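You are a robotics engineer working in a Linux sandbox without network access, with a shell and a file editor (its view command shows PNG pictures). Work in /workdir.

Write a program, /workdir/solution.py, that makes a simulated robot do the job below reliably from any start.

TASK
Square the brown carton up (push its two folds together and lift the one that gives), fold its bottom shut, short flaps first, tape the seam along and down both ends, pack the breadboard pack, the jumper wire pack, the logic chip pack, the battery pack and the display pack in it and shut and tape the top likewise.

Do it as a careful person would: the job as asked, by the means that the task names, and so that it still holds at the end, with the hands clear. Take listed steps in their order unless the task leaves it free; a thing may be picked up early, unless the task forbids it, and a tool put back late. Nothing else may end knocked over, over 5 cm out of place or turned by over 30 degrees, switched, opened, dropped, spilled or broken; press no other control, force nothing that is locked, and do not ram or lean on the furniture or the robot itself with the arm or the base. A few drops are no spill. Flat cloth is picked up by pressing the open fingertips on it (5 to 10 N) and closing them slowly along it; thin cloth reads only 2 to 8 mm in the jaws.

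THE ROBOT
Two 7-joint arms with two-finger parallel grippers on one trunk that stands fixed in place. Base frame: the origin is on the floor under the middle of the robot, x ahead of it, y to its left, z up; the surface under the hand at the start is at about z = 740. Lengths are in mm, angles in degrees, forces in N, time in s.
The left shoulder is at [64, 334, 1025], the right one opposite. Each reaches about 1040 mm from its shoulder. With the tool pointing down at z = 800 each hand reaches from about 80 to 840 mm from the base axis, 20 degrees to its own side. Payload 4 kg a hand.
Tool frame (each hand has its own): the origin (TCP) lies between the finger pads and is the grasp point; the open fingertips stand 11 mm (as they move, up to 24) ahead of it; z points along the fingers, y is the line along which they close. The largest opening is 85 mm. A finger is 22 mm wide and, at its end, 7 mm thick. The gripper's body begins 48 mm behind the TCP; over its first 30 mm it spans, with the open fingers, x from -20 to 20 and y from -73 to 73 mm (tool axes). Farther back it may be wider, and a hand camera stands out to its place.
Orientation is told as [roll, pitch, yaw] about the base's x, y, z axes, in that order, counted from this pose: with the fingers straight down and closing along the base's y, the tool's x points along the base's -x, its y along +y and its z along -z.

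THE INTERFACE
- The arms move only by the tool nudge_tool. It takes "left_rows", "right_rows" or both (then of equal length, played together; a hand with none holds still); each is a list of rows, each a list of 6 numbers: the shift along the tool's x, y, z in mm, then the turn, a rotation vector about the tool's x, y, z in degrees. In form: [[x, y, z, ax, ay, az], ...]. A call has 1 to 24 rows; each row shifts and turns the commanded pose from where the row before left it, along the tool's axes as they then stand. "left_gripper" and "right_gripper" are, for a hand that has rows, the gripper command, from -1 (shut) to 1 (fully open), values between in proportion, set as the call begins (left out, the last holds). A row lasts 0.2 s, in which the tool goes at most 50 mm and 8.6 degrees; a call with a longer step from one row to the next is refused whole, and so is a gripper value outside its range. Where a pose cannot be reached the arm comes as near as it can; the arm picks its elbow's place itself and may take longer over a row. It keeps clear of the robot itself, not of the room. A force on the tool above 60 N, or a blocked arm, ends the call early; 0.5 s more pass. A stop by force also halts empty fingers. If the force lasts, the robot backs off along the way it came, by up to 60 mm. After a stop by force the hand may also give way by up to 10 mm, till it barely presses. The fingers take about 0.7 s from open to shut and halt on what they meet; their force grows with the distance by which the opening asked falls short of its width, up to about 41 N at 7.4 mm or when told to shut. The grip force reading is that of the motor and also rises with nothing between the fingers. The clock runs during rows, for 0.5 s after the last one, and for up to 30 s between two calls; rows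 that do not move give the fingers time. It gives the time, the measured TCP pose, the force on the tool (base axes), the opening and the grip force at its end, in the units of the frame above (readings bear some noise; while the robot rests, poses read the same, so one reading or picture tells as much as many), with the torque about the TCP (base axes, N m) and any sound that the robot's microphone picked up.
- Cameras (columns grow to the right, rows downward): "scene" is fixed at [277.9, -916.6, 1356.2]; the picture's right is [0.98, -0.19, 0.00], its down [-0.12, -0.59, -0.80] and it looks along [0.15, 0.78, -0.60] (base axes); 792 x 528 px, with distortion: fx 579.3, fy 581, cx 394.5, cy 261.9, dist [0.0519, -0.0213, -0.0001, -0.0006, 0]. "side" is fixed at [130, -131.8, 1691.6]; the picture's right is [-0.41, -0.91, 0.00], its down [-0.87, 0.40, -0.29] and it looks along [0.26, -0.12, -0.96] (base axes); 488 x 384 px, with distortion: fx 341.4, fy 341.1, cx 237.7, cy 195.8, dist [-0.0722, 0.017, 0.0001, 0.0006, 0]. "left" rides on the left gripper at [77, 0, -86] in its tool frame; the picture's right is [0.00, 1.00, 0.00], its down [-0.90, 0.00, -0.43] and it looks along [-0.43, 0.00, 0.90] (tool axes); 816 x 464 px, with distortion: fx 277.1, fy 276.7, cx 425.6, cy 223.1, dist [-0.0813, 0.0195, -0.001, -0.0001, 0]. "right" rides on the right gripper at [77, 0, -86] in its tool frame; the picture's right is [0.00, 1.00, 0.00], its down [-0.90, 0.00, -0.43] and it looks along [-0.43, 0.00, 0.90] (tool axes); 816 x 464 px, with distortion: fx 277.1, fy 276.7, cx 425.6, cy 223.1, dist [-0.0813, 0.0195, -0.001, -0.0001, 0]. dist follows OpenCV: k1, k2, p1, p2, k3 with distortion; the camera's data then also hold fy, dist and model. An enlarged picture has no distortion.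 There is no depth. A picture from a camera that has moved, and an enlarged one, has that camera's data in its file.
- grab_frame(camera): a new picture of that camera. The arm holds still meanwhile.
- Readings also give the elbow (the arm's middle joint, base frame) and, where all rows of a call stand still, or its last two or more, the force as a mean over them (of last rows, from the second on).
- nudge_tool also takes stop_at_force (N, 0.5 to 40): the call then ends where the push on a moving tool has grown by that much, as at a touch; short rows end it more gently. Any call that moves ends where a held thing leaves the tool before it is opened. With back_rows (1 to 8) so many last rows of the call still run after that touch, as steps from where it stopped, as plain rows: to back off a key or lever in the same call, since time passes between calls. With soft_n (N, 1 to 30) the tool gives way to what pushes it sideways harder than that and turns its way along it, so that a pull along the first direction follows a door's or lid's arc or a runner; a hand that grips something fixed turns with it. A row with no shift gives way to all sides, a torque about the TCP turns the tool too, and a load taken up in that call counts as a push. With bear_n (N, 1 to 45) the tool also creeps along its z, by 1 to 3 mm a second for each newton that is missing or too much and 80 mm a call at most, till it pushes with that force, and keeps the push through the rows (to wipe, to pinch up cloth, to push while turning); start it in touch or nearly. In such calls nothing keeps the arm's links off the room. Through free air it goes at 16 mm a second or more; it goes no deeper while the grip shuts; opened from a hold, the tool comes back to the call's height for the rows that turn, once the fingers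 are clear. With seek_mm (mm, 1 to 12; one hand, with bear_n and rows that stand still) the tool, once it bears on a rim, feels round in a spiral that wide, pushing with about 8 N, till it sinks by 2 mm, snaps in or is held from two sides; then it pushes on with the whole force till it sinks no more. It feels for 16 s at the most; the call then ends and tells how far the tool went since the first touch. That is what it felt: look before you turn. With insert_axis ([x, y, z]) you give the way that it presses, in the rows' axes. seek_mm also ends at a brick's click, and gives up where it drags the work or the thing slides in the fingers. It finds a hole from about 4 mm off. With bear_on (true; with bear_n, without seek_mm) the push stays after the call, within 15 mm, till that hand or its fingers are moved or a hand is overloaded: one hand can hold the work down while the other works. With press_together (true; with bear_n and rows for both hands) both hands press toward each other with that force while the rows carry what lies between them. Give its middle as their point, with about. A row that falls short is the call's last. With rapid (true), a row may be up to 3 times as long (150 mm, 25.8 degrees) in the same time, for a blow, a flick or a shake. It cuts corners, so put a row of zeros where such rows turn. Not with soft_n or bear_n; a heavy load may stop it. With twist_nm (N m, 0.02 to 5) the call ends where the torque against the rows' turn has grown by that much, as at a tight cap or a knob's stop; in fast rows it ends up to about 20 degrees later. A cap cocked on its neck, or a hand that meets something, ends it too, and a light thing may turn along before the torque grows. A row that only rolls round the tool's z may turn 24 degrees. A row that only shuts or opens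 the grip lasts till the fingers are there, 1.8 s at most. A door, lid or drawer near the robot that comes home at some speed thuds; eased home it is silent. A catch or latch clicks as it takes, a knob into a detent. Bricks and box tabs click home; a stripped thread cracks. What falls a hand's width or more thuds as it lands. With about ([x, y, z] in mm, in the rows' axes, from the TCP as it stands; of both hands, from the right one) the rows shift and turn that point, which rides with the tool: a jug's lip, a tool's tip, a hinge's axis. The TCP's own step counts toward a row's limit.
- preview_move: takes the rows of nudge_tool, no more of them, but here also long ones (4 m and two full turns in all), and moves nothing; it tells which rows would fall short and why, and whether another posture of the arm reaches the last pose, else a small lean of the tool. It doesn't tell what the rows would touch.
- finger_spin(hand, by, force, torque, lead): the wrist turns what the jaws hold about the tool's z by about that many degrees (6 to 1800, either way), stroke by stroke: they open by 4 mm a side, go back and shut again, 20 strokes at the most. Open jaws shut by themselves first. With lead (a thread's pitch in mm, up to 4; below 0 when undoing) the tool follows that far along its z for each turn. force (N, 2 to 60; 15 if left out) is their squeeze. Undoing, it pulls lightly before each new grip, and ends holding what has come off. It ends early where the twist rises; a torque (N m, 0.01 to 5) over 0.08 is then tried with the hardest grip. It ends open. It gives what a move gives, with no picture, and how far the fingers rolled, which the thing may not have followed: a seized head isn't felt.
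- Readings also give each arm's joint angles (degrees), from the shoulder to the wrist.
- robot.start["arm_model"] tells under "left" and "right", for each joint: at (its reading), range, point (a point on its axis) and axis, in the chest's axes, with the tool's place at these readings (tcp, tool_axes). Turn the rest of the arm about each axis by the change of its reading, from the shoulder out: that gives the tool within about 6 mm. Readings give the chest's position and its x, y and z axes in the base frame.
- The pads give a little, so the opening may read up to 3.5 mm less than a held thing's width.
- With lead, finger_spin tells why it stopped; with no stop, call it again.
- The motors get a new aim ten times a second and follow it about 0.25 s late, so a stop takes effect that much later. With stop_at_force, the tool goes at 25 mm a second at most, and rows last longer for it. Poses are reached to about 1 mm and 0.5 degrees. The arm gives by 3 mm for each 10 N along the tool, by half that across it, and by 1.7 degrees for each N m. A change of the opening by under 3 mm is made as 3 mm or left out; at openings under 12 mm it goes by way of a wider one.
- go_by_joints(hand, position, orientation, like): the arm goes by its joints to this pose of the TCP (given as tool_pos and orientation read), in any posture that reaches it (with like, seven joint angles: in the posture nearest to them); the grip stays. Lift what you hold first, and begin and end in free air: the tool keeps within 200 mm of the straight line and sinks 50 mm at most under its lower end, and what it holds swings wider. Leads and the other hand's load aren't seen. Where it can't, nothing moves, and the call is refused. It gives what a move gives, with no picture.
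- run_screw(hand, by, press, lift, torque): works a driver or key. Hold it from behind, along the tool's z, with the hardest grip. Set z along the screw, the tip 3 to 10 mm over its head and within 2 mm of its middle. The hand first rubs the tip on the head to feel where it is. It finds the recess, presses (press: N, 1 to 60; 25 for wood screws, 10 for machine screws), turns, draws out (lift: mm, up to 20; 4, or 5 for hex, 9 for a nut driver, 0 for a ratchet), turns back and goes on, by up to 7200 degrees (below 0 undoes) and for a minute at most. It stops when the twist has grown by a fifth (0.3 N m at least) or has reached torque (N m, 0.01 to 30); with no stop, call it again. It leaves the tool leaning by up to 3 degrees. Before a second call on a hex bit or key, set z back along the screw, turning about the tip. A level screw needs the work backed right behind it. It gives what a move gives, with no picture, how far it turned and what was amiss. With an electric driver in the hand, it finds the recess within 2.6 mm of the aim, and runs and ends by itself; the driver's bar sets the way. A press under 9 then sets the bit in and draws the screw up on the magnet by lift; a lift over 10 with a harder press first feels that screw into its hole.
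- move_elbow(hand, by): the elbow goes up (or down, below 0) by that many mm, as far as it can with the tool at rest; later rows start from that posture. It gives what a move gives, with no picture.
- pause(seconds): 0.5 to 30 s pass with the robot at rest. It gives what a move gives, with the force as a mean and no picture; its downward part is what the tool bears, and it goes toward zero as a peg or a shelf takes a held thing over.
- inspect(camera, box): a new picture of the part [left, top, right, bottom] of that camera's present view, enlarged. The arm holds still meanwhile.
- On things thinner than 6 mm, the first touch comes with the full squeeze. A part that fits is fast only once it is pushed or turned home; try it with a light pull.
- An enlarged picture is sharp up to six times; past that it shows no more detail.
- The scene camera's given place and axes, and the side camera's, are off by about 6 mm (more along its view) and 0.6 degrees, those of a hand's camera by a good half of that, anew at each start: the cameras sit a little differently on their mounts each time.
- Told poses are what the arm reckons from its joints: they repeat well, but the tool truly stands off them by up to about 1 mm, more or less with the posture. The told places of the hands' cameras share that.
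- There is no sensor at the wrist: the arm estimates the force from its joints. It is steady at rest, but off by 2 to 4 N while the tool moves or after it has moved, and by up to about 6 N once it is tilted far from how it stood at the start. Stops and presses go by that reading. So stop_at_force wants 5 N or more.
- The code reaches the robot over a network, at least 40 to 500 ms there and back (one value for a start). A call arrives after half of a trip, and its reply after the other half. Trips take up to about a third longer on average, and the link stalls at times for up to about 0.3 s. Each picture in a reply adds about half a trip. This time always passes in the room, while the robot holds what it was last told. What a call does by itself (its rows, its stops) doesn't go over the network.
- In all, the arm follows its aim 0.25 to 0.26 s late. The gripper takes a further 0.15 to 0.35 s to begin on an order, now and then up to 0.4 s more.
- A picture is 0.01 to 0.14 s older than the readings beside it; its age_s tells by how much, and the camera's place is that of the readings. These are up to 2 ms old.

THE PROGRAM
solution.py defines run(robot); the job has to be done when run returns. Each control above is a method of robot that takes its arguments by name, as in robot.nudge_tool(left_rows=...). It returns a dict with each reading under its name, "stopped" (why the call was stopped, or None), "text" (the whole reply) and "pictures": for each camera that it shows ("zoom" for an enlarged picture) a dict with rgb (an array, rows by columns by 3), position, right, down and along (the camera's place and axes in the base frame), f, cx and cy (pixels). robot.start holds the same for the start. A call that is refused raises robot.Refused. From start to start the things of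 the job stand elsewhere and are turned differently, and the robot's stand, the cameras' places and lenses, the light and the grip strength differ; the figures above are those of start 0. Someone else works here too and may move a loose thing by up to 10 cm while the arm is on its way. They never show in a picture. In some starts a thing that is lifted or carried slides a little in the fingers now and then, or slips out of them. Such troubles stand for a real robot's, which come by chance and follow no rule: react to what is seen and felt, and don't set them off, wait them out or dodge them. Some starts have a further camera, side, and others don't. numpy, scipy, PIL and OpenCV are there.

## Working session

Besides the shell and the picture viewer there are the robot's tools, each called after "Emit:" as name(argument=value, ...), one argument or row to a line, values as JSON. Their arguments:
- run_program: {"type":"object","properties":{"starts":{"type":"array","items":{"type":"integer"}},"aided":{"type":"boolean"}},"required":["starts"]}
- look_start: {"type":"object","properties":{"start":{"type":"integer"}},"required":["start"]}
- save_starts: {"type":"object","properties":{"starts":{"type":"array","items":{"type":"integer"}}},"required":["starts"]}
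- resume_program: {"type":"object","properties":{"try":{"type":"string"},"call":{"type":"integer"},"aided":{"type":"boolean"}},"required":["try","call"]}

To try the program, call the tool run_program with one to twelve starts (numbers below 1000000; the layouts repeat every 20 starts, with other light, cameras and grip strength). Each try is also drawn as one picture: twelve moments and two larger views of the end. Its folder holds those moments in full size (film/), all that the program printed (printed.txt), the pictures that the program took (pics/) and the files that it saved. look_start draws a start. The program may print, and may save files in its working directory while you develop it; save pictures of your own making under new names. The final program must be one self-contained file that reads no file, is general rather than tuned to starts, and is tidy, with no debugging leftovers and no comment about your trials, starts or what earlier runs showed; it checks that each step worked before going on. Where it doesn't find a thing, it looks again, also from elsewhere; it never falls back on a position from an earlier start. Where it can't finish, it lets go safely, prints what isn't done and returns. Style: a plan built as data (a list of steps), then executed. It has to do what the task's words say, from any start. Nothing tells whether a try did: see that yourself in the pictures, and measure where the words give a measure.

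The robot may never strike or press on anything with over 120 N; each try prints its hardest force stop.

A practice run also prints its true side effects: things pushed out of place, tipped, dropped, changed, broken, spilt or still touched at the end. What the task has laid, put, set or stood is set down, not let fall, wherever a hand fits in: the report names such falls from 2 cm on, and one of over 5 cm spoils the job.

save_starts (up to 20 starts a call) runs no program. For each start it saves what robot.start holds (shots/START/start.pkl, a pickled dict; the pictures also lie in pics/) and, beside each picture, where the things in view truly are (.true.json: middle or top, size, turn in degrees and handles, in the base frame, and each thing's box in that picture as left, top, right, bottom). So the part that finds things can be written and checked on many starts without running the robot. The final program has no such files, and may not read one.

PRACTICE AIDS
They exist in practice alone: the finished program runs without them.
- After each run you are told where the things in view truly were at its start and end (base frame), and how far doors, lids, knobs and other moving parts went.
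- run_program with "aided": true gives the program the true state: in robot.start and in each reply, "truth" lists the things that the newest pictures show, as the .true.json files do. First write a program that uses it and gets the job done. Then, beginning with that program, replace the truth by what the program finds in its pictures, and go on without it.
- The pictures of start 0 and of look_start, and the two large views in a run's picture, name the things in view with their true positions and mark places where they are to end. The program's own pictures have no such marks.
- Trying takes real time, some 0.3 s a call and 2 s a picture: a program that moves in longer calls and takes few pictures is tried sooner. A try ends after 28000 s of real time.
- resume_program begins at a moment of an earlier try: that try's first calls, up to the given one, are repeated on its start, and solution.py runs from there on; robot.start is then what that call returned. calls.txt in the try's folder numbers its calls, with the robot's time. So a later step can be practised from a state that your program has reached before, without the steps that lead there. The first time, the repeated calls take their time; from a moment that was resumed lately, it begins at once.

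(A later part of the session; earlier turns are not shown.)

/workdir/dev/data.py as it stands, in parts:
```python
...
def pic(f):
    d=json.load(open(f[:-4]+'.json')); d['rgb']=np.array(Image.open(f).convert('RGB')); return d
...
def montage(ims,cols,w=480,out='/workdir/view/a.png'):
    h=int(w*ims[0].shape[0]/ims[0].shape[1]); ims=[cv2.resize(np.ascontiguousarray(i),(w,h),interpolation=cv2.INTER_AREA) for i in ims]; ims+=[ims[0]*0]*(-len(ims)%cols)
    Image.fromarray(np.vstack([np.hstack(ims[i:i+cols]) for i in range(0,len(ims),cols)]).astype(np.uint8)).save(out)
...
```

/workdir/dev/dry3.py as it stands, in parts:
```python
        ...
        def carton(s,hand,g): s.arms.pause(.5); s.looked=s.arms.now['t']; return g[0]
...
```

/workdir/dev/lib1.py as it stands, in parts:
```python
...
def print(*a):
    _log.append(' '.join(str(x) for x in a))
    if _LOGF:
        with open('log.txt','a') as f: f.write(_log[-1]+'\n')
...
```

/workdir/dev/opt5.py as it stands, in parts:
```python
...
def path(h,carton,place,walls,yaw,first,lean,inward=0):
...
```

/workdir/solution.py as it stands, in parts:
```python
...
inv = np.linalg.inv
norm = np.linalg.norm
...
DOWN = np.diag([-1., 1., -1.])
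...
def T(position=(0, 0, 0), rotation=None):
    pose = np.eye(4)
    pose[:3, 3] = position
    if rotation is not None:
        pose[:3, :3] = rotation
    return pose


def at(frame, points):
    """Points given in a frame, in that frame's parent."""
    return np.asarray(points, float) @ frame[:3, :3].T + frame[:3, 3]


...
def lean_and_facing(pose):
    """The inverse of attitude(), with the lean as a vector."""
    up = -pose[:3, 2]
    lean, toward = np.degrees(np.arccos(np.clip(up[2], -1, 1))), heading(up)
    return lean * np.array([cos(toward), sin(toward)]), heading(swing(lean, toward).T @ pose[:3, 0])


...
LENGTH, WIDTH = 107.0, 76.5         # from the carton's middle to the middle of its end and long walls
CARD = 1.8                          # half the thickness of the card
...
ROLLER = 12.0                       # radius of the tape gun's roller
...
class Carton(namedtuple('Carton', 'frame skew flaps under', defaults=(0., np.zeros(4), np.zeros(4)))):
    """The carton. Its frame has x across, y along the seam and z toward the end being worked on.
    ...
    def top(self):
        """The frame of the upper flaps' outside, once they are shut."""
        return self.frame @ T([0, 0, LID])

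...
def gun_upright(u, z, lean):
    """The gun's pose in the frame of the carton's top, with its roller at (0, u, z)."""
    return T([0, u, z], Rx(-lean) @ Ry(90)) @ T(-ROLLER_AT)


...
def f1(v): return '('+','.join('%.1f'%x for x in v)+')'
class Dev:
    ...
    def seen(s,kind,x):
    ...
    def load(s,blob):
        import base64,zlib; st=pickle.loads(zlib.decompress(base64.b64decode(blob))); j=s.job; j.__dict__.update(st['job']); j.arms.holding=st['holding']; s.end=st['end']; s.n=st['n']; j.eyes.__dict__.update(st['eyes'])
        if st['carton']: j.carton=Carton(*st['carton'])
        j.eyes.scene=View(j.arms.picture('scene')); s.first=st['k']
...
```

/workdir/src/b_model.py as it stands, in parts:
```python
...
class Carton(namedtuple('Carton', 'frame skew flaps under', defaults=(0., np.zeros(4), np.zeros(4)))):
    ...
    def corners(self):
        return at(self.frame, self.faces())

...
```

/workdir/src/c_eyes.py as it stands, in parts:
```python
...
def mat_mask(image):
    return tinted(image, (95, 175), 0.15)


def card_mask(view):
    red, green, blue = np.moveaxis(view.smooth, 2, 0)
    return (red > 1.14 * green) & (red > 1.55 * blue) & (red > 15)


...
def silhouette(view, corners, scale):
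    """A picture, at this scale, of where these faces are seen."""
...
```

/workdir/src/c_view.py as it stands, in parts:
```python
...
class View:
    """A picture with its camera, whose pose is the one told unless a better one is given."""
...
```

```bash
cd /workdir && python3 dev/tapelog.py '047*' | cut -c1-260; grep -h "a30\|a90\|a135\|released\| down " runs/047_start{9,11,14,0}/log.txt | cut -c1-220 | head -40
```

```text
_start0#116 fr 1.2/-0.13 wa 2.8/0.53 up 2.8/0.61 co 3.4/-0.16 ha 4.3/0.15 en -0.3/1.04 ov -0.5/-0.87 do -0.8/-0.63 cu 0.1/-0.69  ['0.96', '1.00', '1.00'] ['(-1.5,-1.2,0.7) L31.7']
_start0#367 fr 0.6/-0.01 wa 2.3/0.69 up 2.5/0.60 co 2.6/-0.08 ha 3.4/0.14 en -0.5/0.95 ov -1.0/-0.76 do -0.9/-0.89 cu -0.8/-0.82  ['1.00', '1.00', '1.00'] ['(2.4,-1.5,3.4) L31.7']
start10#118 fr 1.3/0.22 wa 2.7/0.85 up 2.7/0.84 co 3.2/0.04 ha 4.3/0.25 en 2.0/0.46 ov -0.2/-0.85 do -0.3/-0.72 cu 0.1/-0.71  ['1.00', '1.00', '1.00'] ['(-0.5,-1.5,-1.1) L32.6']
start10#398 fr 1.3/0.17 wa 3.3/0.84 up 2.9/0.93 co 2.5/-0.11 ha 3.5/0.18 en -0.4/0.40 ov -2.2/-0.84 do -1.4/-0.92 cu -1.3/-0.59  ['1.00', '0.10'] ['(-1.1,-1.8,-32.4) L41.0']
start10#442 fr -0.5/0.08 wa 1.3/0.88 up 1.2/0.76 co 2.7/0.01 ha 3.4/0.03 en 2.2/0.45 ov -2.5/-1.01 do -1.8/-1.19 cu -1.6/-1.02  ['1.00', '0.10'] ['(-2.7,-1.9,-46.5) L45.6']
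start10#485 fr 0.5/0.15 wa 2.5/0.72 up 3.0/0.92 co 2.4/-0.01 ha 3.6/0.13 en 1.0/0.73 ov -2.1/-1.00 do -1.8/-1.03 cu -0.8/-0.94  ['1.00', '1.00', '1.00'] ['(-4.3,-1.7,-55.3) L48.3']
start11#117 fr -1.3/-0.35 wa 1.5/0.43 up 1.4/0.32 co 4.9/-0.61 ha 5.7/-0.35 en -0.2/0.26 ov -1.4/-1.11 do -0.9/-1.48 cu -0.2/-1.02  ['1.00', '1.00', '1.00'] ['(1.1,-0.4,-0.7) L32.6']
_start4#161 fr -1.9/-0.26 wa 0.3/0.34 up -0.4/0.56 co 4.1/-0.56 ha 5.1/-0.42 en -0.6/-0.32 ov -3.1/-1.39 do -3.3/-1.19 cu -3.1/-1.03  ['1.00', '1.00', '0.80'] ['(-0.2,-1.2,-4.6) L33.7']
_start4#411 fr -1.5/-0.34 wa 0.1/0.43 up 0.3/0.41 co 3.1/-0.43 ha 4.1/-0.43 en -1.0/-0.21 ov -1.8/-1.65 do -1.9/-1.57 cu -1.4/-1.43  ['1.00', '1.00', '1.00'] ['(0.9,-1.2,-2.7) L33.2']
_start5#195 fr 0.4/-0.46 wa 2.1/0.50 up 2.2/0.41 co 4.7/-0.45 ha 5.3/-0.27 en -1.0/0.48 ov -1.0/-1.19 do -0.5/-1.29 cu -0.9/-0.73  ['1.00', '1.00', '1.00'] ['(2.8,-0.9,-2.8) L33.7']
_start5#444 fr 0.0/-0.46 wa 1.7/0.25 up 1.4/0.33 co 3.8/-0.26 ha 4.5/-0.29 en -0.5/0.57 ov -1.6/-0.99 do -1.5/-0.97 cu -1.1/-0.93  ['1.00', '1.00', '1.00'] ['(4.4,-0.9,-4.1) L34.2']
_start8#119 fr -0.2/-0.25 wa 1.7/0.54 up 1.3/0.63 co 4.5/-0.23 ha 5.6/0.07 en -0.3/0.88 ov -1.1/-0.88 do -1.3/-0.83 cu -1.4/-0.78  ['1.00', '1.00', '0.90'] ['(1.9,-1.2,-23.3) L39.7']
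_start8#387 fr -0.1/0.03 wa 1.2/0.74 up 1.3/0.52 co 3.7/0.01 ha 4.5/0.04 en -2.0/0.80 ov -1.2/-1.01 do -0.8/-1.13 cu -1.0/-1.21  ['1.00', '1.00', '0.90'] ['(3.5,-1.1,-4.5) L34.2']
_start9#117 fr 2.7/-0.44 wa 3.8/0.04 up 3.7/0.31 co 4.8/-0.34 ha 5.9/-0.17 en 0.3/0.72 ov -1.8/-1.08 do -1.0/-1.07 cu -0.3/-0.86  ['1.00', '0.00'] ['(-0.7,-0.7,0.2) L32.2']
_start9#159 fr -0.1/-0.24 wa 2.1/0.64 up 2.0/0.68 co 4.3/-0.48 ha 5.3/-0.15 en 1.5/0.76 ov -2.2/-1.11 do -1.9/-1.07 cu -1.5/-0.82  ['1.00', '1.00', '1.00'] ['(0.6,-1.3,-8.7) L35.0']
_start9#405 fr -0.2/-0.27 wa 1.5/0.65 up 1.5/0.63 co 3.5/-0.43 ha 4.7/-0.23 en -0.3/0.75 ov -2.5/-0.98 do -1.4/-0.86 cu -1.5/-1.19  ['1.00', '1.00', '1.00'] ['(0.8,-0.9,0.2) L32.1']
a30 #34 t62 |l d(0.4,6.6,-0.2) F(-0,9,2) w44 |r d(1.2,-5.7,2.1) F(0,-8,-0) w44 | lw=16
a90 #35 t65 |l d(0.4,8.8,-2.2) F(-1,13,-1) w45 |r d(1.4,-2.6,11.8) F(-1,-4,22) w44 | lw=85
a135 #38 t74 |l d(0.0,0.0,0.0) F(1,-1,2) w44 |r d(0.0,0.0,0.0) F(-1,2,1) w44 | lw=135
released #40 t86 |l d(0.0,0.0,-0.1) F(1,-0,2) w44 |r d(-0.8,0.0,1.2) F(-0,1,-0) w44 | 
== 6 put the tape gun down (after call 190, t348)
== 17 put the tape gun down (after call 439, t760)
a30 #34 t58 |l d(0.1,6.0,0.1) F(-3,12,3) w44 |r d(0.6,-6.0,2.2) F(4,-7,-2) w44 | C(543,-273,754)y-79 t7 lw=14
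a90 #35 t61 |l d(-0.3,6.2,-2.2) F(-1,12,-2) w44 |r d(1.6,-2.6,10.7) F(6,-7,22) w44 | C(555,-333,746)y-79 t3 lw=86
a135 #38 t70 |l d(0.0,0.0,0.0) F(2,0,-1) w44 |r d(0.0,0.0,0.0) F(3,-2,3) w44 | C(551,-321,742)y-79 t0 lw=135
released #40 t82 |l d(0.0,-0.1,-0.1) F(2,1,-1) w44 |r d(-0.5,-0.2,0.4) F(4,-0,-0) w44 | C(551,-321,742)y-79 t0
== 6 put the tape gun down (after call 149, t301)
a30 #152 t169 |l d(2.9,8.0,-0.1) F(2,11,4) w44 |r d(-2.4,-3.7,2.1) F(-2,-8,0) w44 | lw=12
a90 #153 t171 |l d(4.4,10.5,-2.3) F(2,16,1) w45 |r d(-2.0,-2.9,12.4) F(0,-8,28) w45 | lw=83
a135 #157 t181 |l d(0.5,-0.3,-1.0) F(1,0,1) w44 |r d(0.4,1.2,0.4) F(2,-1,2) w44 | lw=26
released #159 t192 |l d(0.5,-0.3,-1.0) F(1,0,1) w44 |r d(0.2,1.1,0.3) F(1,-1,-2) w44 | lw=26
a30 #34 t68 |l d(1.8,6.9,0.0) F(-2,8,3) w44 |r d(0.5,-5.9,1.4) F(-0,-10,1) w44 | lw=13
a90 #35 t71 |l d(-1.1,0.8,-1.3) F(-2,-1,-5) w44 |r d(0.2,-1.6,1.5) F(1,-2,9) w44 | lw=94
a135 #38 t80 |l d(0.0,0.0,0.0) F(-3,-0,-2) w44 |r d(0.0,0.0,0.0) F(2,-0,4) w44 | lw=135
released #40 t92 |l d(0.1,0.1,-0.2) F(-2,-0,-2) w44 |r d(0.0,-0.4,0.4) F(1,1,3) w44 | 
== 6 put the tape gun down (after call 148, t308)
== 17 put the tape gun down (after call 401, t749)
```

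```bash
cd /workdir && awk '/== 16/,/== 17/' runs/047_start10/log.txt | cut -c1-200 | grep -v "TXT\|^over\|^down\|^cut\|^away\|^half\|^corner\|^end" | head -60
```

```text
== 16 tape the top (after call 381, t805)
  gun #383 (419.1,-614.2) -1 err (2.1,0.8) -1.1
  gun #385 (419.0,-613.3) -1 err (2.0,1.7) -1.0
  J#387 right [-93  51 -41 127 -22  -4  89]
gun #390 t823 |l d(-0.1,0.4,-0.3) F(-2,0,0) w85 |r d(-0.8,-0.6,0.0) F(-1,-0,-4) w22 M-0.41 | C(332,-173,787)y40 t90 btf=51 ftf=51 ltf=88 lw=88 rtf=88
  grip #392 (-1.0,-1.8,-29.8) lean 40.2
  carton #394 0 of 0.92/0.94 at (383.0,-231.8) yaw -50.4 moved (0.0,-0.4) skew 1.5 flaps [51. 51. 88. 88.] err (0.5,-0.8,0.8)
straddle #398 t834 |l d(1.8,-0.6,10.0) F(-2,-0,15) w86 |r d(0.0,0.0,-0.1) F(-1,-0,-4) w22 M-0.26 | C(332,-173,787)y40 t90 lw=88
  grip #401 (-1.1,-1.8,-32.4) lean 41.0
free #402 t842 |l d(1.2,0.2,9.5) F(-3,-0,14) w86 |r d(1.9,1.3,0.2) F(1,-2,-2) w22 M0.17 | C(332,-173,787)y40 t90 lw=88
wall #403 t844 |l d(1.3,0.1,9.5) F(-3,-0,14) w86 |r d(2.4,3.3,0.7) F(1,2,-3) w22 M0.84 | C(332,-173,787)y40 t90 lw=88
up #404 t846 |l d(1.3,0.0,9.5) F(-3,-0,14) w86 |r d(2.2,2.9,0.9) F(1,0,-2) w22 M0.93 | C(332,-173,787)y40 t90 lw=88
  J#409 left [ 91  39  34 120  18 -19 -41]
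  grip #411 (-1.1,-1.6,-31.9) lean 40.8
anchor #411 t858 |l d(1.1,0.3,11.1) F(-9,-1,19) w86 |r d(-0.2,0.5,3.2) F(2,-1,8) w22 M0.09 | C(332,-173,787)y40 t90 lw=88
  carton #426 0 of 0.78/0.97 0.86/0.97 at (382.6,-232.3) yaw -50.4 moved (-0.4,-0.5) skew 2.3 flaps [90. 90. 90. 90.] err (-0.4,-0.8,0.8)
  tape #428 0 1.00 [0.22, 0.28, 0.4, 0.43]
  tape #430 1 0.10 [0.01, 0.03, 0.04, 0.06]
TROUBLE the tape is missing on the far end ['tape_seam:1532', 'check_tape:1541']
trouble #430 t898 |l d(0.6,-0.1,-0.2) F(-2,-0,-0) w85 |r d(0.5,0.9,-1.4) F(-2,-1,-4) w22 M-0.41 | C(332,-174,787)y40 t90 [29.0, 35.6, -8.8, 88.2, -15.2, 36.9, 45.7] [-73.8, 16.4, -13.0, 119.6, -57.9, 
  grip #436 (-1.0,-2.2,-33.5) lean 41.4
  carton #438 0 of 0.74/0.97 at (383.6,-231.3) yaw -50.3 moved (1.0,1.0) skew 2.4 flaps [90. 90. 90. 90.] err (0.6,0.2,0.8)
straddle #442 t915 |l d(1.9,-0.0,10.2) F(-5,-1,14) w86 |r d(-0.1,-0.1,-0.1) F(-1,1,-4) w22 M-0.58 | C(332,-174,787)y40 t90 lw=88
  grip #445 (-2.7,-1.9,-46.5) lean 45.6
free #446 t923 |l d(2.0,-0.1,10.1) F(-5,-1,15) w86 |r d(-0.6,-0.5,-0.4) F(2,-1,-1) w22 M0.08 | C(332,-174,787)y40 t90 lw=88
wall #447 t925 |l d(2.1,-0.0,10.1) F(-5,-1,15) w86 |r d(-0.1,1.3,1.2) F(2,2,-2) w22 M0.88 | C(332,-174,787)y40 t90 lw=88
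up #448 t927 |l d(2.1,-0.1,10.1) F(-5,-1,15) w86 |r d(0.3,1.2,1.3) F(2,2,-2) w22 M0.76 | C(332,-174,787)y40 t90 lw=88
  grip #454 (-2.7,-1.4,-46.4) lean 45.5
anchor #454 t939 |l d(1.4,-0.3,11.1) F(-8,-2,17) w86 |r d(0.1,0.6,3.5) F(1,-0,7) w22 M-0.04 | C(332,-174,787)y40 t90 lw=88
  carton #469 0 of 0.72/0.97 0.72/0.97 at (382.8,-232.6) yaw -50.5 moved (-0.9,-1.3) skew 2.5 flaps [90. 90. 90. 90.] err (-0.2,-1.1,0.8)
  tape #471 0 1.00 [0.21, 0.28, 0.4, 0.43]
  tape #473 1 0.10 [0.02, 0.03, 0.04, 0.06]
TROUBLE the tape is missing on the far end ['tape_seam:1532', 'check_tape:1541']
trouble #473 t981 |l d(-0.0,-1.2,0.6) F(-1,-1,-2) w85 |r d(0.1,0.5,0.9) F(-2,-0,-5) w22 M-0.35 | C(332,-174,787)y40 t90 [30.6, 35.3, -6.7, 88.2, -17.0, 37.2, 46.4] [-65.2, 16.3, 1.4, 123.1, -70.5, 43.
  grip #479 (-2.6,-2.0,-47.3) lean 45.8
  carton #481 0 of 0.77/0.97 at (382.7,-232.8) yaw -50.2 moved (-0.1,-0.2) skew 1.8 flaps [90. 90. 90. 90.] err (-0.3,-1.3,0.8)
straddle #485 t998 |l d(-0.2,1.4,10.1) F(-5,-1,16) w86 |r d(-0.1,0.1,0.2) F(-1,-0,-5) w22 M-0.40 | C(332,-174,787)y40 t90 lw=88
  grip #488 (-4.3,-1.7,-55.3) lean 48.3
free #489 t1007 |l d(-0.1,1.4,10.1) F(-5,-1,16) w86 |r d(0.4,0.5,-2.0) F(1,-1,-2) w22 M0.15 | C(332,-174,787)y40 t90 lw=88
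wall #490 t1009 |l d(-0.0,1.3,10.1) F(-5,-1,16) w86 |r d(0.7,2.5,-0.6) F(-0,6,-3) w22 M0.72 | C(332,-174,787)y40 t90 lw=88
up #491 t1011 |l d(-0.0,1.3,10.1) F(-4,-1,16) w86 |r d(0.6,3.0,-0.5) F(2,3,-3) w22 M0.92 | C(332,-174,787)y40 t90 lw=88
  grip #497 (-4.3,-1.6,-55.2) lean 48.3
anchor #497 t1023 |l d(-0.2,2.2,10.9) F(-10,-0,21) w86 |r d(0.2,1.3,3.6) F(1,0,10) w22 M0.11 | C(332,-174,787)y40 t90 lw=88
  carton #512 0 of 0.70/0.97 0.70/0.97 at (383.3,-233.3) yaw -50.4 moved (0.6,-0.5) skew 1.7 flaps [90. 90. 90. 90.] err (-0.2,-1.3,0.8)
  tape #514 0 1.00 [0.22, 0.28, 0.39, 0.43]
  tape #516 1 1.00 [0.25, 0.27, 0.28, 0.29]
  tape #518 -1 1.00 [0.24, 0.25, 0.28, 0.3]
== 17 put the tape gun down (after call 518, t1067)
```

```bash
cd /workdir && cat > dev/v_grip.py <<'E'
import pickle,glob,sys,numpy as np
sys.path.insert(0,'/workdir')
from solution import *
for d in sorted(glob.glob('/workdir/runs/'+sys.argv[1])):
    for k in pickle.load(open(d+'/seen.pkl','rb')):
        if k['kind']=='grip' and k['x'][1] is not None:
            t=k['truth'].get('red tape gun'); n=k['now']
            tool=T(n['right_tool_pos'],Rotation.from_euler('xyz',n['right_orientation'],degrees=True).as_matrix()@DOWN)
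            g=tool@inv(k['x'][1])
            if t: print(d[-8:],k['pic'][0],'lean %.1f'%norm(lean_and_facing(k['x'][1])[0]),'centre err(gun axes)',f1(g[:3,:3].T@(g[:3,3]-t['centre'])),'tilt est %.1f true %s'%(np.degrees(np.arccos(g[2,2])),t.get('tilt')),'w',n['right_opening'],'F',n['right_gripper_force'])
E
./py dev/v_grip.py '047_start1[0]' ; ./py dev/v_grip.py '047_start[89]'
```

```text
Traceback (most recent call last):
  File "/workdir/dev/v_grip.py", line 8, in <module>
    tool=T(n['right_tool_pos'],Rotation.from_euler('xyz',n['right_orientation'],degrees=True).as_matrix()@DOWN)
           ~^^^^^^^^^^^^^^^^^^
KeyError: 'right_tool_pos'
Traceback (most recent call last):
  File "/workdir/dev/v_grip.py", line 8, in <module>
    tool=T(n['right_tool_pos'],Rotation.from_euler('xyz',n['right_orientation'],degrees=True).as_matrix()@DOWN)
           ~^^^^^^^^^^^^^^^^^^
KeyError: 'right_tool_pos'
```

```bash
cd /workdir && ls runs/047_start10/pics | sed -n '1,6p;$p'; cat dev/data.py | head -40; cat py; python3 - <<'E'
import pickle,sys
sys.path.insert(0,'/workdir')
import solution
import __main__
L=pickle.load(open('/workdir/runs/047_start10/seen.pkl','rb'))
for k in L:
    if k['kind']=='grip' and k['pic'][0] in (401,445,488): print(k['pic'],k['truth'].get('red tape gun'),list(k['now'])[:10])
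E
```

```text
000_left.json
000_left.png
000_right.json
000_right.png
000_scene.json
000_scene.png
579_right.png
import sys,glob,json,pickle,re,os,time,numpy as np,cv2,builtins
from PIL import Image
np.set_printoptions(precision=1,suppress=True,linewidth=170)
def f1(v): return '('+','.join('%.1f'%x for x in v)+')'
G={}; exec(''.join(open('/workdir/src/%s.py'%n).read() for n in('a_base','b_model','c_view','c_eyes')),G); globals().update({k:v for k,v in G.items() if not k.startswith('__')})
def pic(f):
    d=json.load(open(f[:-4]+'.json')); d['rgb']=np.array(Image.open(f).convert('RGB')); return d
def tool(now,h): return T(now[h+'_tool_pos'],Rotation.from_euler('xyz',now[h+'_orientation'],degrees=True).as_matrix()@DOWN)
_M={}
def mounts(run):
    s=int(run.split('start')[1])
    if s not in _M:
        f='/workdir/runs/%s/mounts2.pkl'%run
        if os.path.exists(f): _M[s]=pickle.load(open(f,'rb'))
        else:
            st=pickle.load(open('/workdir/shots/%d/start.pkl'%s,'rb')); _M[s]={h:find_mount(st['pictures'][h],tool(st,h))[0] for h in HANDS}; pickle.dump(_M[s],open(f,'wb'))
    return _M[s]
def records(run,hand='left'):
    """kept records with their views"""
    d='/workdir/runs/'+run; K=pickle.load(open(d+'/kept.pkl','rb')); files=[f for f in sorted(glob.glob(d+'/pics/*_%s.png'%hand)) if '/000_' not in f]
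    pos=[np.array(json.load(open(f[:-4]+'.json'))['position']) for f in files]; used=len(files)
    out=[]
    for k in K[::-1]:
        if (k['kind']=='gun' or (k['kind']=='survey' and k['guess']=='right'))!=(hand=='right'): continue
        c=at(tool(k['now'],hand),CAMERA_AT)
        j=[i for i in range(used) if norm(pos[i]-c)<2.5]
        if j: used=j[-1]; k['file']=files[used]; k['run']=run; k['hand']=hand; out.append(k)
    return out[::-1]
def view_of(k):
    v=View(pic(k['file']),tool(k['now'],k['hand'])@mounts(k['run'])[k['hand']]); v.hide_fingers(tool(k['now'],k['hand']),k['now'][k['hand']+'_opening']); return v
def carton_truth(run):
    o={}
    for l in open('/workdir/runs/%s/log.txt'%run):
        m=re.match(r'\s+carton #(\d+) (\(.*?\)) yaw (\S+) moved (\(.*?\)) (\S+) skew (\S+) flaps (\(.*?\))',l)
        if m: o[int(m[1])]=dict(mid=np.array(eval(m[2])),dy=float(m[5]),skew=float(m[6]),flaps=np.array(eval(m[7])))
    return o
def montage(ims,cols,w=480,out='/workdir/view/a.png'):
    h=int(w*ims[0].shape[0]/ims[0].shape[1]); ims=[cv2.resize(np.ascontiguousarray(i),(w,h),interpolation=cv2.INTER_AREA) for i in ims]; ims+=[ims[0]*0]*(-len(ims)%cols)
    Image.fromarray(np.vstack([np.hstack(ims[i:i+cols]) for i in range(0,len(ims),cols)]).astype(np.uint8)).save(out)
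def dots(view,points,im=None,col=(255,0,255),s=2):
#!/bin/bash
PYTHONPATH=/workdir/dev:$PYTHONPATH exec python3 "$@"
(401, 'right') {'name': 'red tape gun', 'centre': [520.0, -119.0, 986.0], 'size': [307.0, 125.0, 58.0], 'yaw': 56.0, 'tilt': 91, 'foot_top_z': [829.0, 1143.0], 'handles': [[504.0, -134.0, 1078.0]]} ['stopped', 'taken']
(445, 'right') {'name': 'red tape gun', 'centre': [517.0, -115.0, 984.0], 'size': [307.0, 125.0, 58.0], 'yaw': 99.0, 'tilt': 94, 'foot_top_z': [826.0, 1143.0], 'handles': [[505.0, -135.0, 1077.0]]} ['stopped', 'taken']
(488, 'right') {'name': 'red tape gun', 'centre': [517.0, -118.0, 984.0], 'size': [307.0, 125.0, 58.0], 'yaw': 77.0, 'tilt': 92, 'foot_top_z': [826.0, 1142.0], 'handles': [[503.0, -135.0, 1076.0]]} ['stopped', 'taken']
```

```bash
cd /workdir && cat > dev/v_grip.py <<'E'
import pickle,glob,sys,numpy as np
sys.path.insert(0,'/workdir')
from solution import *
for d in sorted(glob.glob('/workdir/runs/'+sys.argv[1])):
    L=pickle.load(open(d+'/seen.pkl','rb')); top=None; n=0; line=''
    for k in L:
        if k['kind']=='carton':
            g,f,b=k['x']; top=Carton(*f[b][0]).top(); n=0
        if k['kind']=='grip' and k['k'] in (5,16):
            n+=1; t=k['truth'].get('red tape gun')
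            if t and k['x'][1] is not None and at(inv(top),t['centre'])[1]>120 and abs(t['tilt']-90)<10:
                want=gun_upright(LENGTH+CARD+ROLLER+12,5,-3)
                # where the estimate puts the gun
                est=want@k['x'][0]@inv(k['x'][1])
                c=at(inv(top),t['centre']); h=at(inv(top),t['handles'][0])
                line='%s #%d lean %.1f true-est centre %s  handle-centre %s tilt %d est %.1f'%(d[-7:],k['pic'][0],norm(lean_and_facing(k['x'][1])[0]),f1(c-est[:3,3]),f1(h-c),t['tilt'],np.degrees(np.arccos(est[2,2])))
        if k['kind']=='tape' and k['x'][1]==1: print(line,'far %.1f'%k['x'][2])
E
./py dev/v_grip.py '047*'
```

```text
_start0 #119 lean 31.7 true-est centre (-0.3,0.4,-0.6)  handle-centre (0.8,-22.8,93.0) tilt 90 est 90.2 far 1.0
_start0 #370 lean 31.7 true-est centre (-1.7,0.1,0.4)  handle-centre (0.9,-22.8,93.0) tilt 90 est 90.2 far 1.0
start10 #121 lean 32.6 true-est centre (-1.6,1.6,0.5)  handle-centre (0.8,-22.7,92.0) tilt 91 est 90.7 far 1.0
start10 #401 lean 41.0 true-est centre (1.0,1.1,1.7)  handle-centre (1.4,-21.9,92.0) tilt 91 est 90.8 far 0.1
start10 #445 lean 45.6 true-est centre (-1.4,0.2,0.3)  handle-centre (7.7,-22.0,93.0) tilt 94 est 94.2 far 0.1
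start10 #488 lean 48.3 true-est centre (-0.3,-0.0,-0.2)  handle-centre (4.1,-21.6,92.0) tilt 92 est 92.5 far 1.0
start11 #120 lean 32.6 true-est centre (-0.7,-1.8,-0.4)  handle-centre (0.4,-23.7,92.0) tilt 90 est 90.4 far 1.0
_start4 #164 lean 33.7 true-est centre (-3.0,-2.9,0.5)  handle-centre (0.6,-22.2,92.0) tilt 90 est 90.6 far 1.0
_start4 #414 lean 33.2 true-est centre (-2.5,-2.1,0.8)  handle-centre (0.4,-22.2,92.0) tilt 90 est 90.6 far 1.0
_start5 #198 lean 33.7 true-est centre (-0.7,0.2,-1.6)  handle-centre (-0.4,-23.0,92.0) tilt 90 est 90.2 far 1.0
_start5 #447 lean 34.2 true-est centre (1.8,-0.8,0.8)  handle-centre (-0.5,-23.0,92.0) tilt 90 est 90.0 far 1.0
_start8 #122 lean 39.7 true-est centre (-1.0,-1.4,0.6)  handle-centre (0.3,-22.7,92.0) tilt 90 est 90.2 far 1.0
_start8 #390 lean 34.2 true-est centre (-0.2,-0.7,-0.1)  handle-centre (0.4,-22.7,92.0) tilt 90 est 90.4 far 1.0
_start9 #120 lean 32.2 true-est centre (2.0,1.6,1.4)  handle-centre (-0.1,-23.0,92.0) tilt 90 est 90.2 far 0.0
_start9 #162 lean 35.0 true-est centre (-0.5,-0.6,-0.7)  handle-centre (-0.5,-21.6,93.0) tilt 90 est 90.1 far 1.0
_start9 #408 lean 32.1 true-est centre (0.2,-1.0,-0.4)  handle-centre (-1.0,-22.5,92.0) tilt 90 est 90.0 far 1.0
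```

```bash
cd /workdir && grep -n -B7 -A3 "TROUBLE" runs/047_start8/log.txt | cut -c1-230 | head -40; cat dev/dry3.py | head -120
```

```text
137-  moved #266 106
138-  pack #268 batte (312.6,216.9,757.0) off (-50.6,-4.3,11.0) err (1.6,-0.1,0.0) -0.6 [0.93, 1.0]
139-  pack #270 batte (311.3,217.1,757.0) off (-1.3,0.2,0.0) err (0.3,0.1,0.0) -0.5 [0.96, 0.95]
140-  pack #272 batte (311.2,216.4,757.0) off (-0.1,-0.8,0.0) err (0.2,-0.6,0.0) -0.2 [1.02, 0.75]
141-grip battery pack #275 t587 |l d(-0.9,-1.0,0.7) F(1,1,1) w50 |r d(0.0,0.0,0.0) F(0,0,0) w40 | C(308,-223,787)y78 t90 lw=88
142-  J#278 left [175 -51  90 103  52  81   7]
143-  TXT#278 left hand out of reach, approached as far as the arm can: row 5 (row 5: joint 1 at its end (1 is at the shoulder); short by 28.0 mm and 0.0 degrees)
144:TROUBLE a pose was out of reach ['pack:1345', 'move:259']
145-trouble #278 t593 |l d(0.0,0.0,0.0) F(0,-0,-1) w50 |r d(0.0,-0.1,0.0) F(-0,0,-0) w40 | C(308,-223,787)y78 t90 lw=88 [175.4, -50.7, 90.3, 103.3, 51.5, 81.3, 7.2] [-17.0, 18.2, 4.9, 81.5, -9.1, 87.2, -47.2]
146-  TXT#284 stopped in row 7 (left hand): touch
147-set #284 t604 |l d(0.0,0.0,0.0) F(1,-0,1) w50 |r d(0.0,0.0,0.0) F(-0,-0,-0) w46 | C(308,-223,787)y78 t90 lw=88 (1.1,0.6,0.8)
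"""dry3.py layouts [code]: the whole job on an ideal robot with ideal eyes; prints the least margins per place in the code"""
import os; os.environ['OMP_NUM_THREADS']=os.environ['OPENBLAS_NUM_THREADS']='1'
from dry import *
import traceback,linecache
SRC=''.join(open('/workdir/src/%s.py'%n).read() for n in('a_base','b_model','c_view','c_eyes','c_real','d_job','e_run','z_dev')); LINES=SRC.split('\n')
LAY=pickle.load(open('/workdir/dev/layouts.pkl','rb'))
def boxgap(S,P,size):
    q=abs((S[:,:3]-P[:3,3])@P[:3,:3])-np.array(size)/2; d=np.linalg.norm(np.maximum(q,0),axis=1)+np.minimum(q.max(1),0)-S[:,3]; return d.min(),int(d.argmin())
def one(start,code=''):
    os.makedirs('/tmp/dry%d'%start,exist_ok=True); os.chdir('/tmp/dry%d'%start); open('log.txt','w')
    G={'__name__':'sol','print':lambda *a:None}; exec(SRC,G); L=LAY[start]['L']; ed=LAY[start]['edges']; W={}; dev=G['dev']
    def tp(n,off=90): return T(L[n]['centre'],Rz(L[n]['yaw']+off))
    world=dict(gun=tp('red tape gun',0)); tray=tp('black goods tray'); F=tp('brown carton'); F[2,3]=740
    class Eyes:
        def __init__(s,arms): s.arms=arms; s.looked=None
        def survey(s): return ed[0],ed[1],tray,G['lying_carton'](F,-87),world['gun']
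        def carton(s,hand,g): s.arms.pause(.5); s.looked=s.arms.now['t']; return g[0]
        def just_looked(s): return s.looked==s.arms.now['t']
        def carton_has_moved(s,c): return False
        def tape(s,*a): return True
        def gun(s,near): world['gun']=near; return near
        def grip(s,g):
            l=np.linalg.norm(G['lean_and_facing'](g)[0]); return G['gun_grip'](min(l+4,36))
        def pack(s,n,near,reach,tray=None): return tp(n)
        def pack_in_hand(s,n,h): return h
    G['Eyes']=Eyes; exec(code,G)
    oldmove=G['Arms'].move
    def move(s,*a,**k): rb.free=k.get('step',45)>=45; return oldmove(s,*a,**k)
    G['Arms'].move=move
    def tag():
        fs=[f for f in traceback.extract_stack() if f.filename=='<string>' and f.name not in('call','move','move_one','both','roll','run','carry_out','go','fly','expect','check_turned','<listcomp>')]
        return '%s:%d'%(fs[-1].name,fs[-1].lineno)+('/%d'%dev.k if fs[-1].name in('tumble','look_at_carton') else '')
    def warn(kind,m,lim,info=''):
        if m<lim:
            k=(tag(),kind)
            if k not in W or m<W[k][0]: W[k]=(m,info)
    NH=len(col.hand(50)); fing=np.array([i%14<6 and i<28 for i in range(NH+14)])
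    class Dry_(Dry):
        def nudge_tool(s,**a):
            job=dev.job; lastw=dict(s.w)
            for h in HANDS:
                if h+'_gripper' in a: s.w[h]=42.5*(a[h+'_gripper']+1)
                if s.w[h]<1 and s.P[h][2,3]<800 and lastw[h]>30: s.w[h]=22 if h=='right' else lastw[h]-14
            for k in range(len(a.get('left_rows',a.get('right_rows')))):
                moved=False
                for h in HANDS:
                    r=a.get(h+'_rows',[0]*99)[k]
                    if np.any(np.abs(r)>1e-6):
                        assert np.linalg.norm(r[:3])<=50 and np.linalg.norm(r[3:])<=8.6
                        s.P[h]=s.P[h]@T(r[:3],Rot.from_rotvec(r[3:],degrees=True).as_matrix()); warn(h[0]+'-joint',s.track(h),2,s.q[h].round().astype(int).tolist()); moved=True
                        warn(h[0]+'-jump',-s.jump,-40,s.q[h].round().astype(int).tolist())
                s.t+=.2
                if not moved: continue
                A={h:col.arm(h,s.P[h],s.q[h],s.w[h]) for h in HANDS}; B=dict(A)
                if job.arms.holding['right']: B['right']=np.vstack([A['right'],col.put(col.gun(),s.P['right']@inv(job.grip))])
                g=col.gap(B['left'],B['right']); warn('hands',g[0],8,g[1].round().tolist())
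                t=tag()
                for h in HANDS:
                    S=B[h]; body=A[h][~fing]
                    warn(h[0]+'-table',(body[:,2]-body[:,3]).min()-740,6)
                    d=(np.cos(np.radians(36))*(ed[0]+340-S[:,0])+np.sin(np.radians(36))*(S[:,2]-740)-S[:,3])+999*((S[:,1]<-400)|(S[:,2]-S[:,3]>1005)); warn(h[0]+'-leaflet',d.min(),0,int(d.argmin()))
                    if 'pack' not in t:
                        warn(h[0]+'-tray',*boxgap(S,tray,(290,180,12))[:1],4)
                    for n,p in G['PACKS'].items():
                        if n not in job.packed and not('pack' in t and n==[m for m in G['PACKS'] if m not in job.packed][0]): g=boxgap(S,tp(n),p.size); warn(h[0]+'-pack',g[0],4,g[1])
                    if not job.arms.holding['right'] and 'gun' not in t:
                        g=col.gap(S,col.put(col.gun(),world['gun'])); warn(h[0]+'-gun',g[0],10,g[1].round().tolist())
                    if s.free and job.carton is not None and dev.k>1:
                        c=job.carton.corners(); u=np.linspace(0,1,9)[:,None,None,None]; v=np.linspace(0,1,4)[:,None,None]
                        P=(c[:,0]+u*(c[:,1]-c[:,0])+v*(c[:,3]-c[:,0])).reshape(-1,3); g=col.gap(S,np.c_[P,0*P[:,0]]); warn(h[0]+'-carton',g[0],4)
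            s.t+=.8; return s.rep()
    Dry_.__name__='Dry'; rb=Dry_(start); rb.G=G
    try: G['run'](rb)
    except SystemExit: pass
    log=open('log.txt').read()
    return start,W,rb.t,log[log.find('TROUBLE'):] if 'TROUBLE' in log else '',dev.job.place
if __name__=='__main__':
    from multiprocessing import Pool
    starts=range(20) if sys.argv[1]=='all' else [int(x) for x in sys.argv[1].split(',')]
    R=Pool(2).starmap(one,[(s,sys.argv[2] if len(sys.argv)>2 else '') for s in starts]); K={}
    for s,W,t,tr,pl in R:
        if tr: print(s,tr)
        for k,v in W.items(): K.setdefault(k,[]).append((v[0],s,v[1]))
    print('times',[int(r[2]) for r in R])
    for k,v in sorted(K.items(),key=lambda kv:int(kv[0][0].split(':')[1].split('/')[0])):
        v.sort(key=lambda x:x[0]); print(*k,'|',LINES[int(k[0].split(':')[1].split('/')[0])-1].strip()[:38],'|','n=%d'%len(v),' '.join('%d:%.0f'%(s,m) for m,s,i in v[:5]),v[0][2])
```

```bash
cd /workdir && grep -H "moved #" runs/047*/log.txt | grep -v carton | sed 's/runs.047_start//; s/.log.txt//' | tr '\n' ';' | tr -s ' '; echo; ls runs/047_start8/pics | grep png | sed -n '60,75p' | tr '\n' ' '; sed -n '260,270p' runs/047_start8/calls.txt | cut -c1-100
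```

```text
11: moved #32 86;11: moved #240 1777;11: moved #250 2142;11: moved #281 1855;11: moved #291 2303;11: moved #322 1671;11: moved #332 2074;11: moved #363 1828;5: moved #343 90;5: moved #363 91;8: moved #266 106;8: moved #287 101;8: moved #299 104;8: moved #306 109;8: moved #319 99;9: moved #301 393;
250_scene.png 251_left.png 256_left.png 257_scene.png 259_left.png 261_left.png 263_left.png 270_scene.png 271_left.png 276_left.png 277_scene.png 279_left.png 281_left.png 283_left.png 290_scene.png 291_left.png 260 559.7 s grab_frame
261 562.8 s nudge_tool
262 564.8 s nudge_tool
263 566.9 s nudge_tool
264 569.0 s nudge_tool
265 569.3 s grab_frame
266 570.0 s grab_frame
267 574.3 s nudge_tool
268 574.6 s grab_frame
269 578.7 s nudge_tool
270 579.0 s grab_frame
```

```bash
cd /workdir && cat > dev/v_moved.py <<'E'
from data import *
def files(d):
    calls=[int(l.split()[0]) for l in open(d+'/calls.txt') if 'grab_frame' in l or 'inspect' in l]
    fs=[f for f in sorted(glob.glob(d+'/pics/*.png'),key=lambda f:int(os.path.basename(f).split('_')[0])) if '/000_' not in f]
    assert len(calls)==len(fs),(len(calls),len(fs)); return dict(zip(calls,fs))
if __name__=='__main__':
  ims=[]
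  for d in sorted(glob.glob('/workdir/runs/'+sys.argv[1])):
    F=files(d); L=pickle.load(open(d+'/seen.pkl','rb')); C={k['pic'][0]:k for k in L if k['kind']=='carton'}; out=[]
    for n,f in F.items():
        if 'scene' not in f: continue
        if n-1 in C:
            g,fits,b=C[n-1]['x']; carton=Carton(*fits[b][0]); ref=View(pic(f)); continue
        v=View(pic(f)); S=silhouette(v,carton.corners(),1); mat=mat_mask(v.smooth)
        bared=(S>0)&card_mask(ref)&mat
        op=lambda m:cv2.morphologyEx(m.astype(np.uint8),cv2.MORPH_OPEN,np.ones((2,2),np.uint8))
        old=op(bared).sum()
        lab=cv2.connectedComponents(op(mat))[1]; big=np.bincount(lab.ravel())>1500
        new=op(bared&big[lab]).sum()
        if old>40:
            out.append('#%d %d>%d'%(n,old,new))
            if d[-2:] in('t9','t8') and len(ims)<4:
                im=v.rgb.copy(); im[op(bared)>0]=(255,0,255); ys,xs=np.nonzero(S); ims.append(im[max(ys.min()-20,0):ys.min()+200,xs.min()-40:xs.min()+240])
    print(d[-7:],*out)
  if ims: montage(ims,4,300)
E
./py dev/v_moved.py '047*'
```

```text
_start0 #259 977>0
start10
start11 #32 86>86 #240 1927>1571 #241 1912>1562 #250 2142>1778 #281 2046>1688 #282 2045>1695 #291 2303>1954 #322 1840>1491 #323 1829>1484 #332 2074>1721 #363 2042>1687 #364 2042>1692
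start14
_start4 #303 1141>0
_start5 #336 663>0 #343 90>0 #356 95>0 #363 91>0 #376 94>0
_start8 #259 964>0 #266 106>0 #279 101>0 #287 101>0 #299 104>0 #306 109>0 #319 99>0
_start9 #294 1200>0 #301 393>0
```

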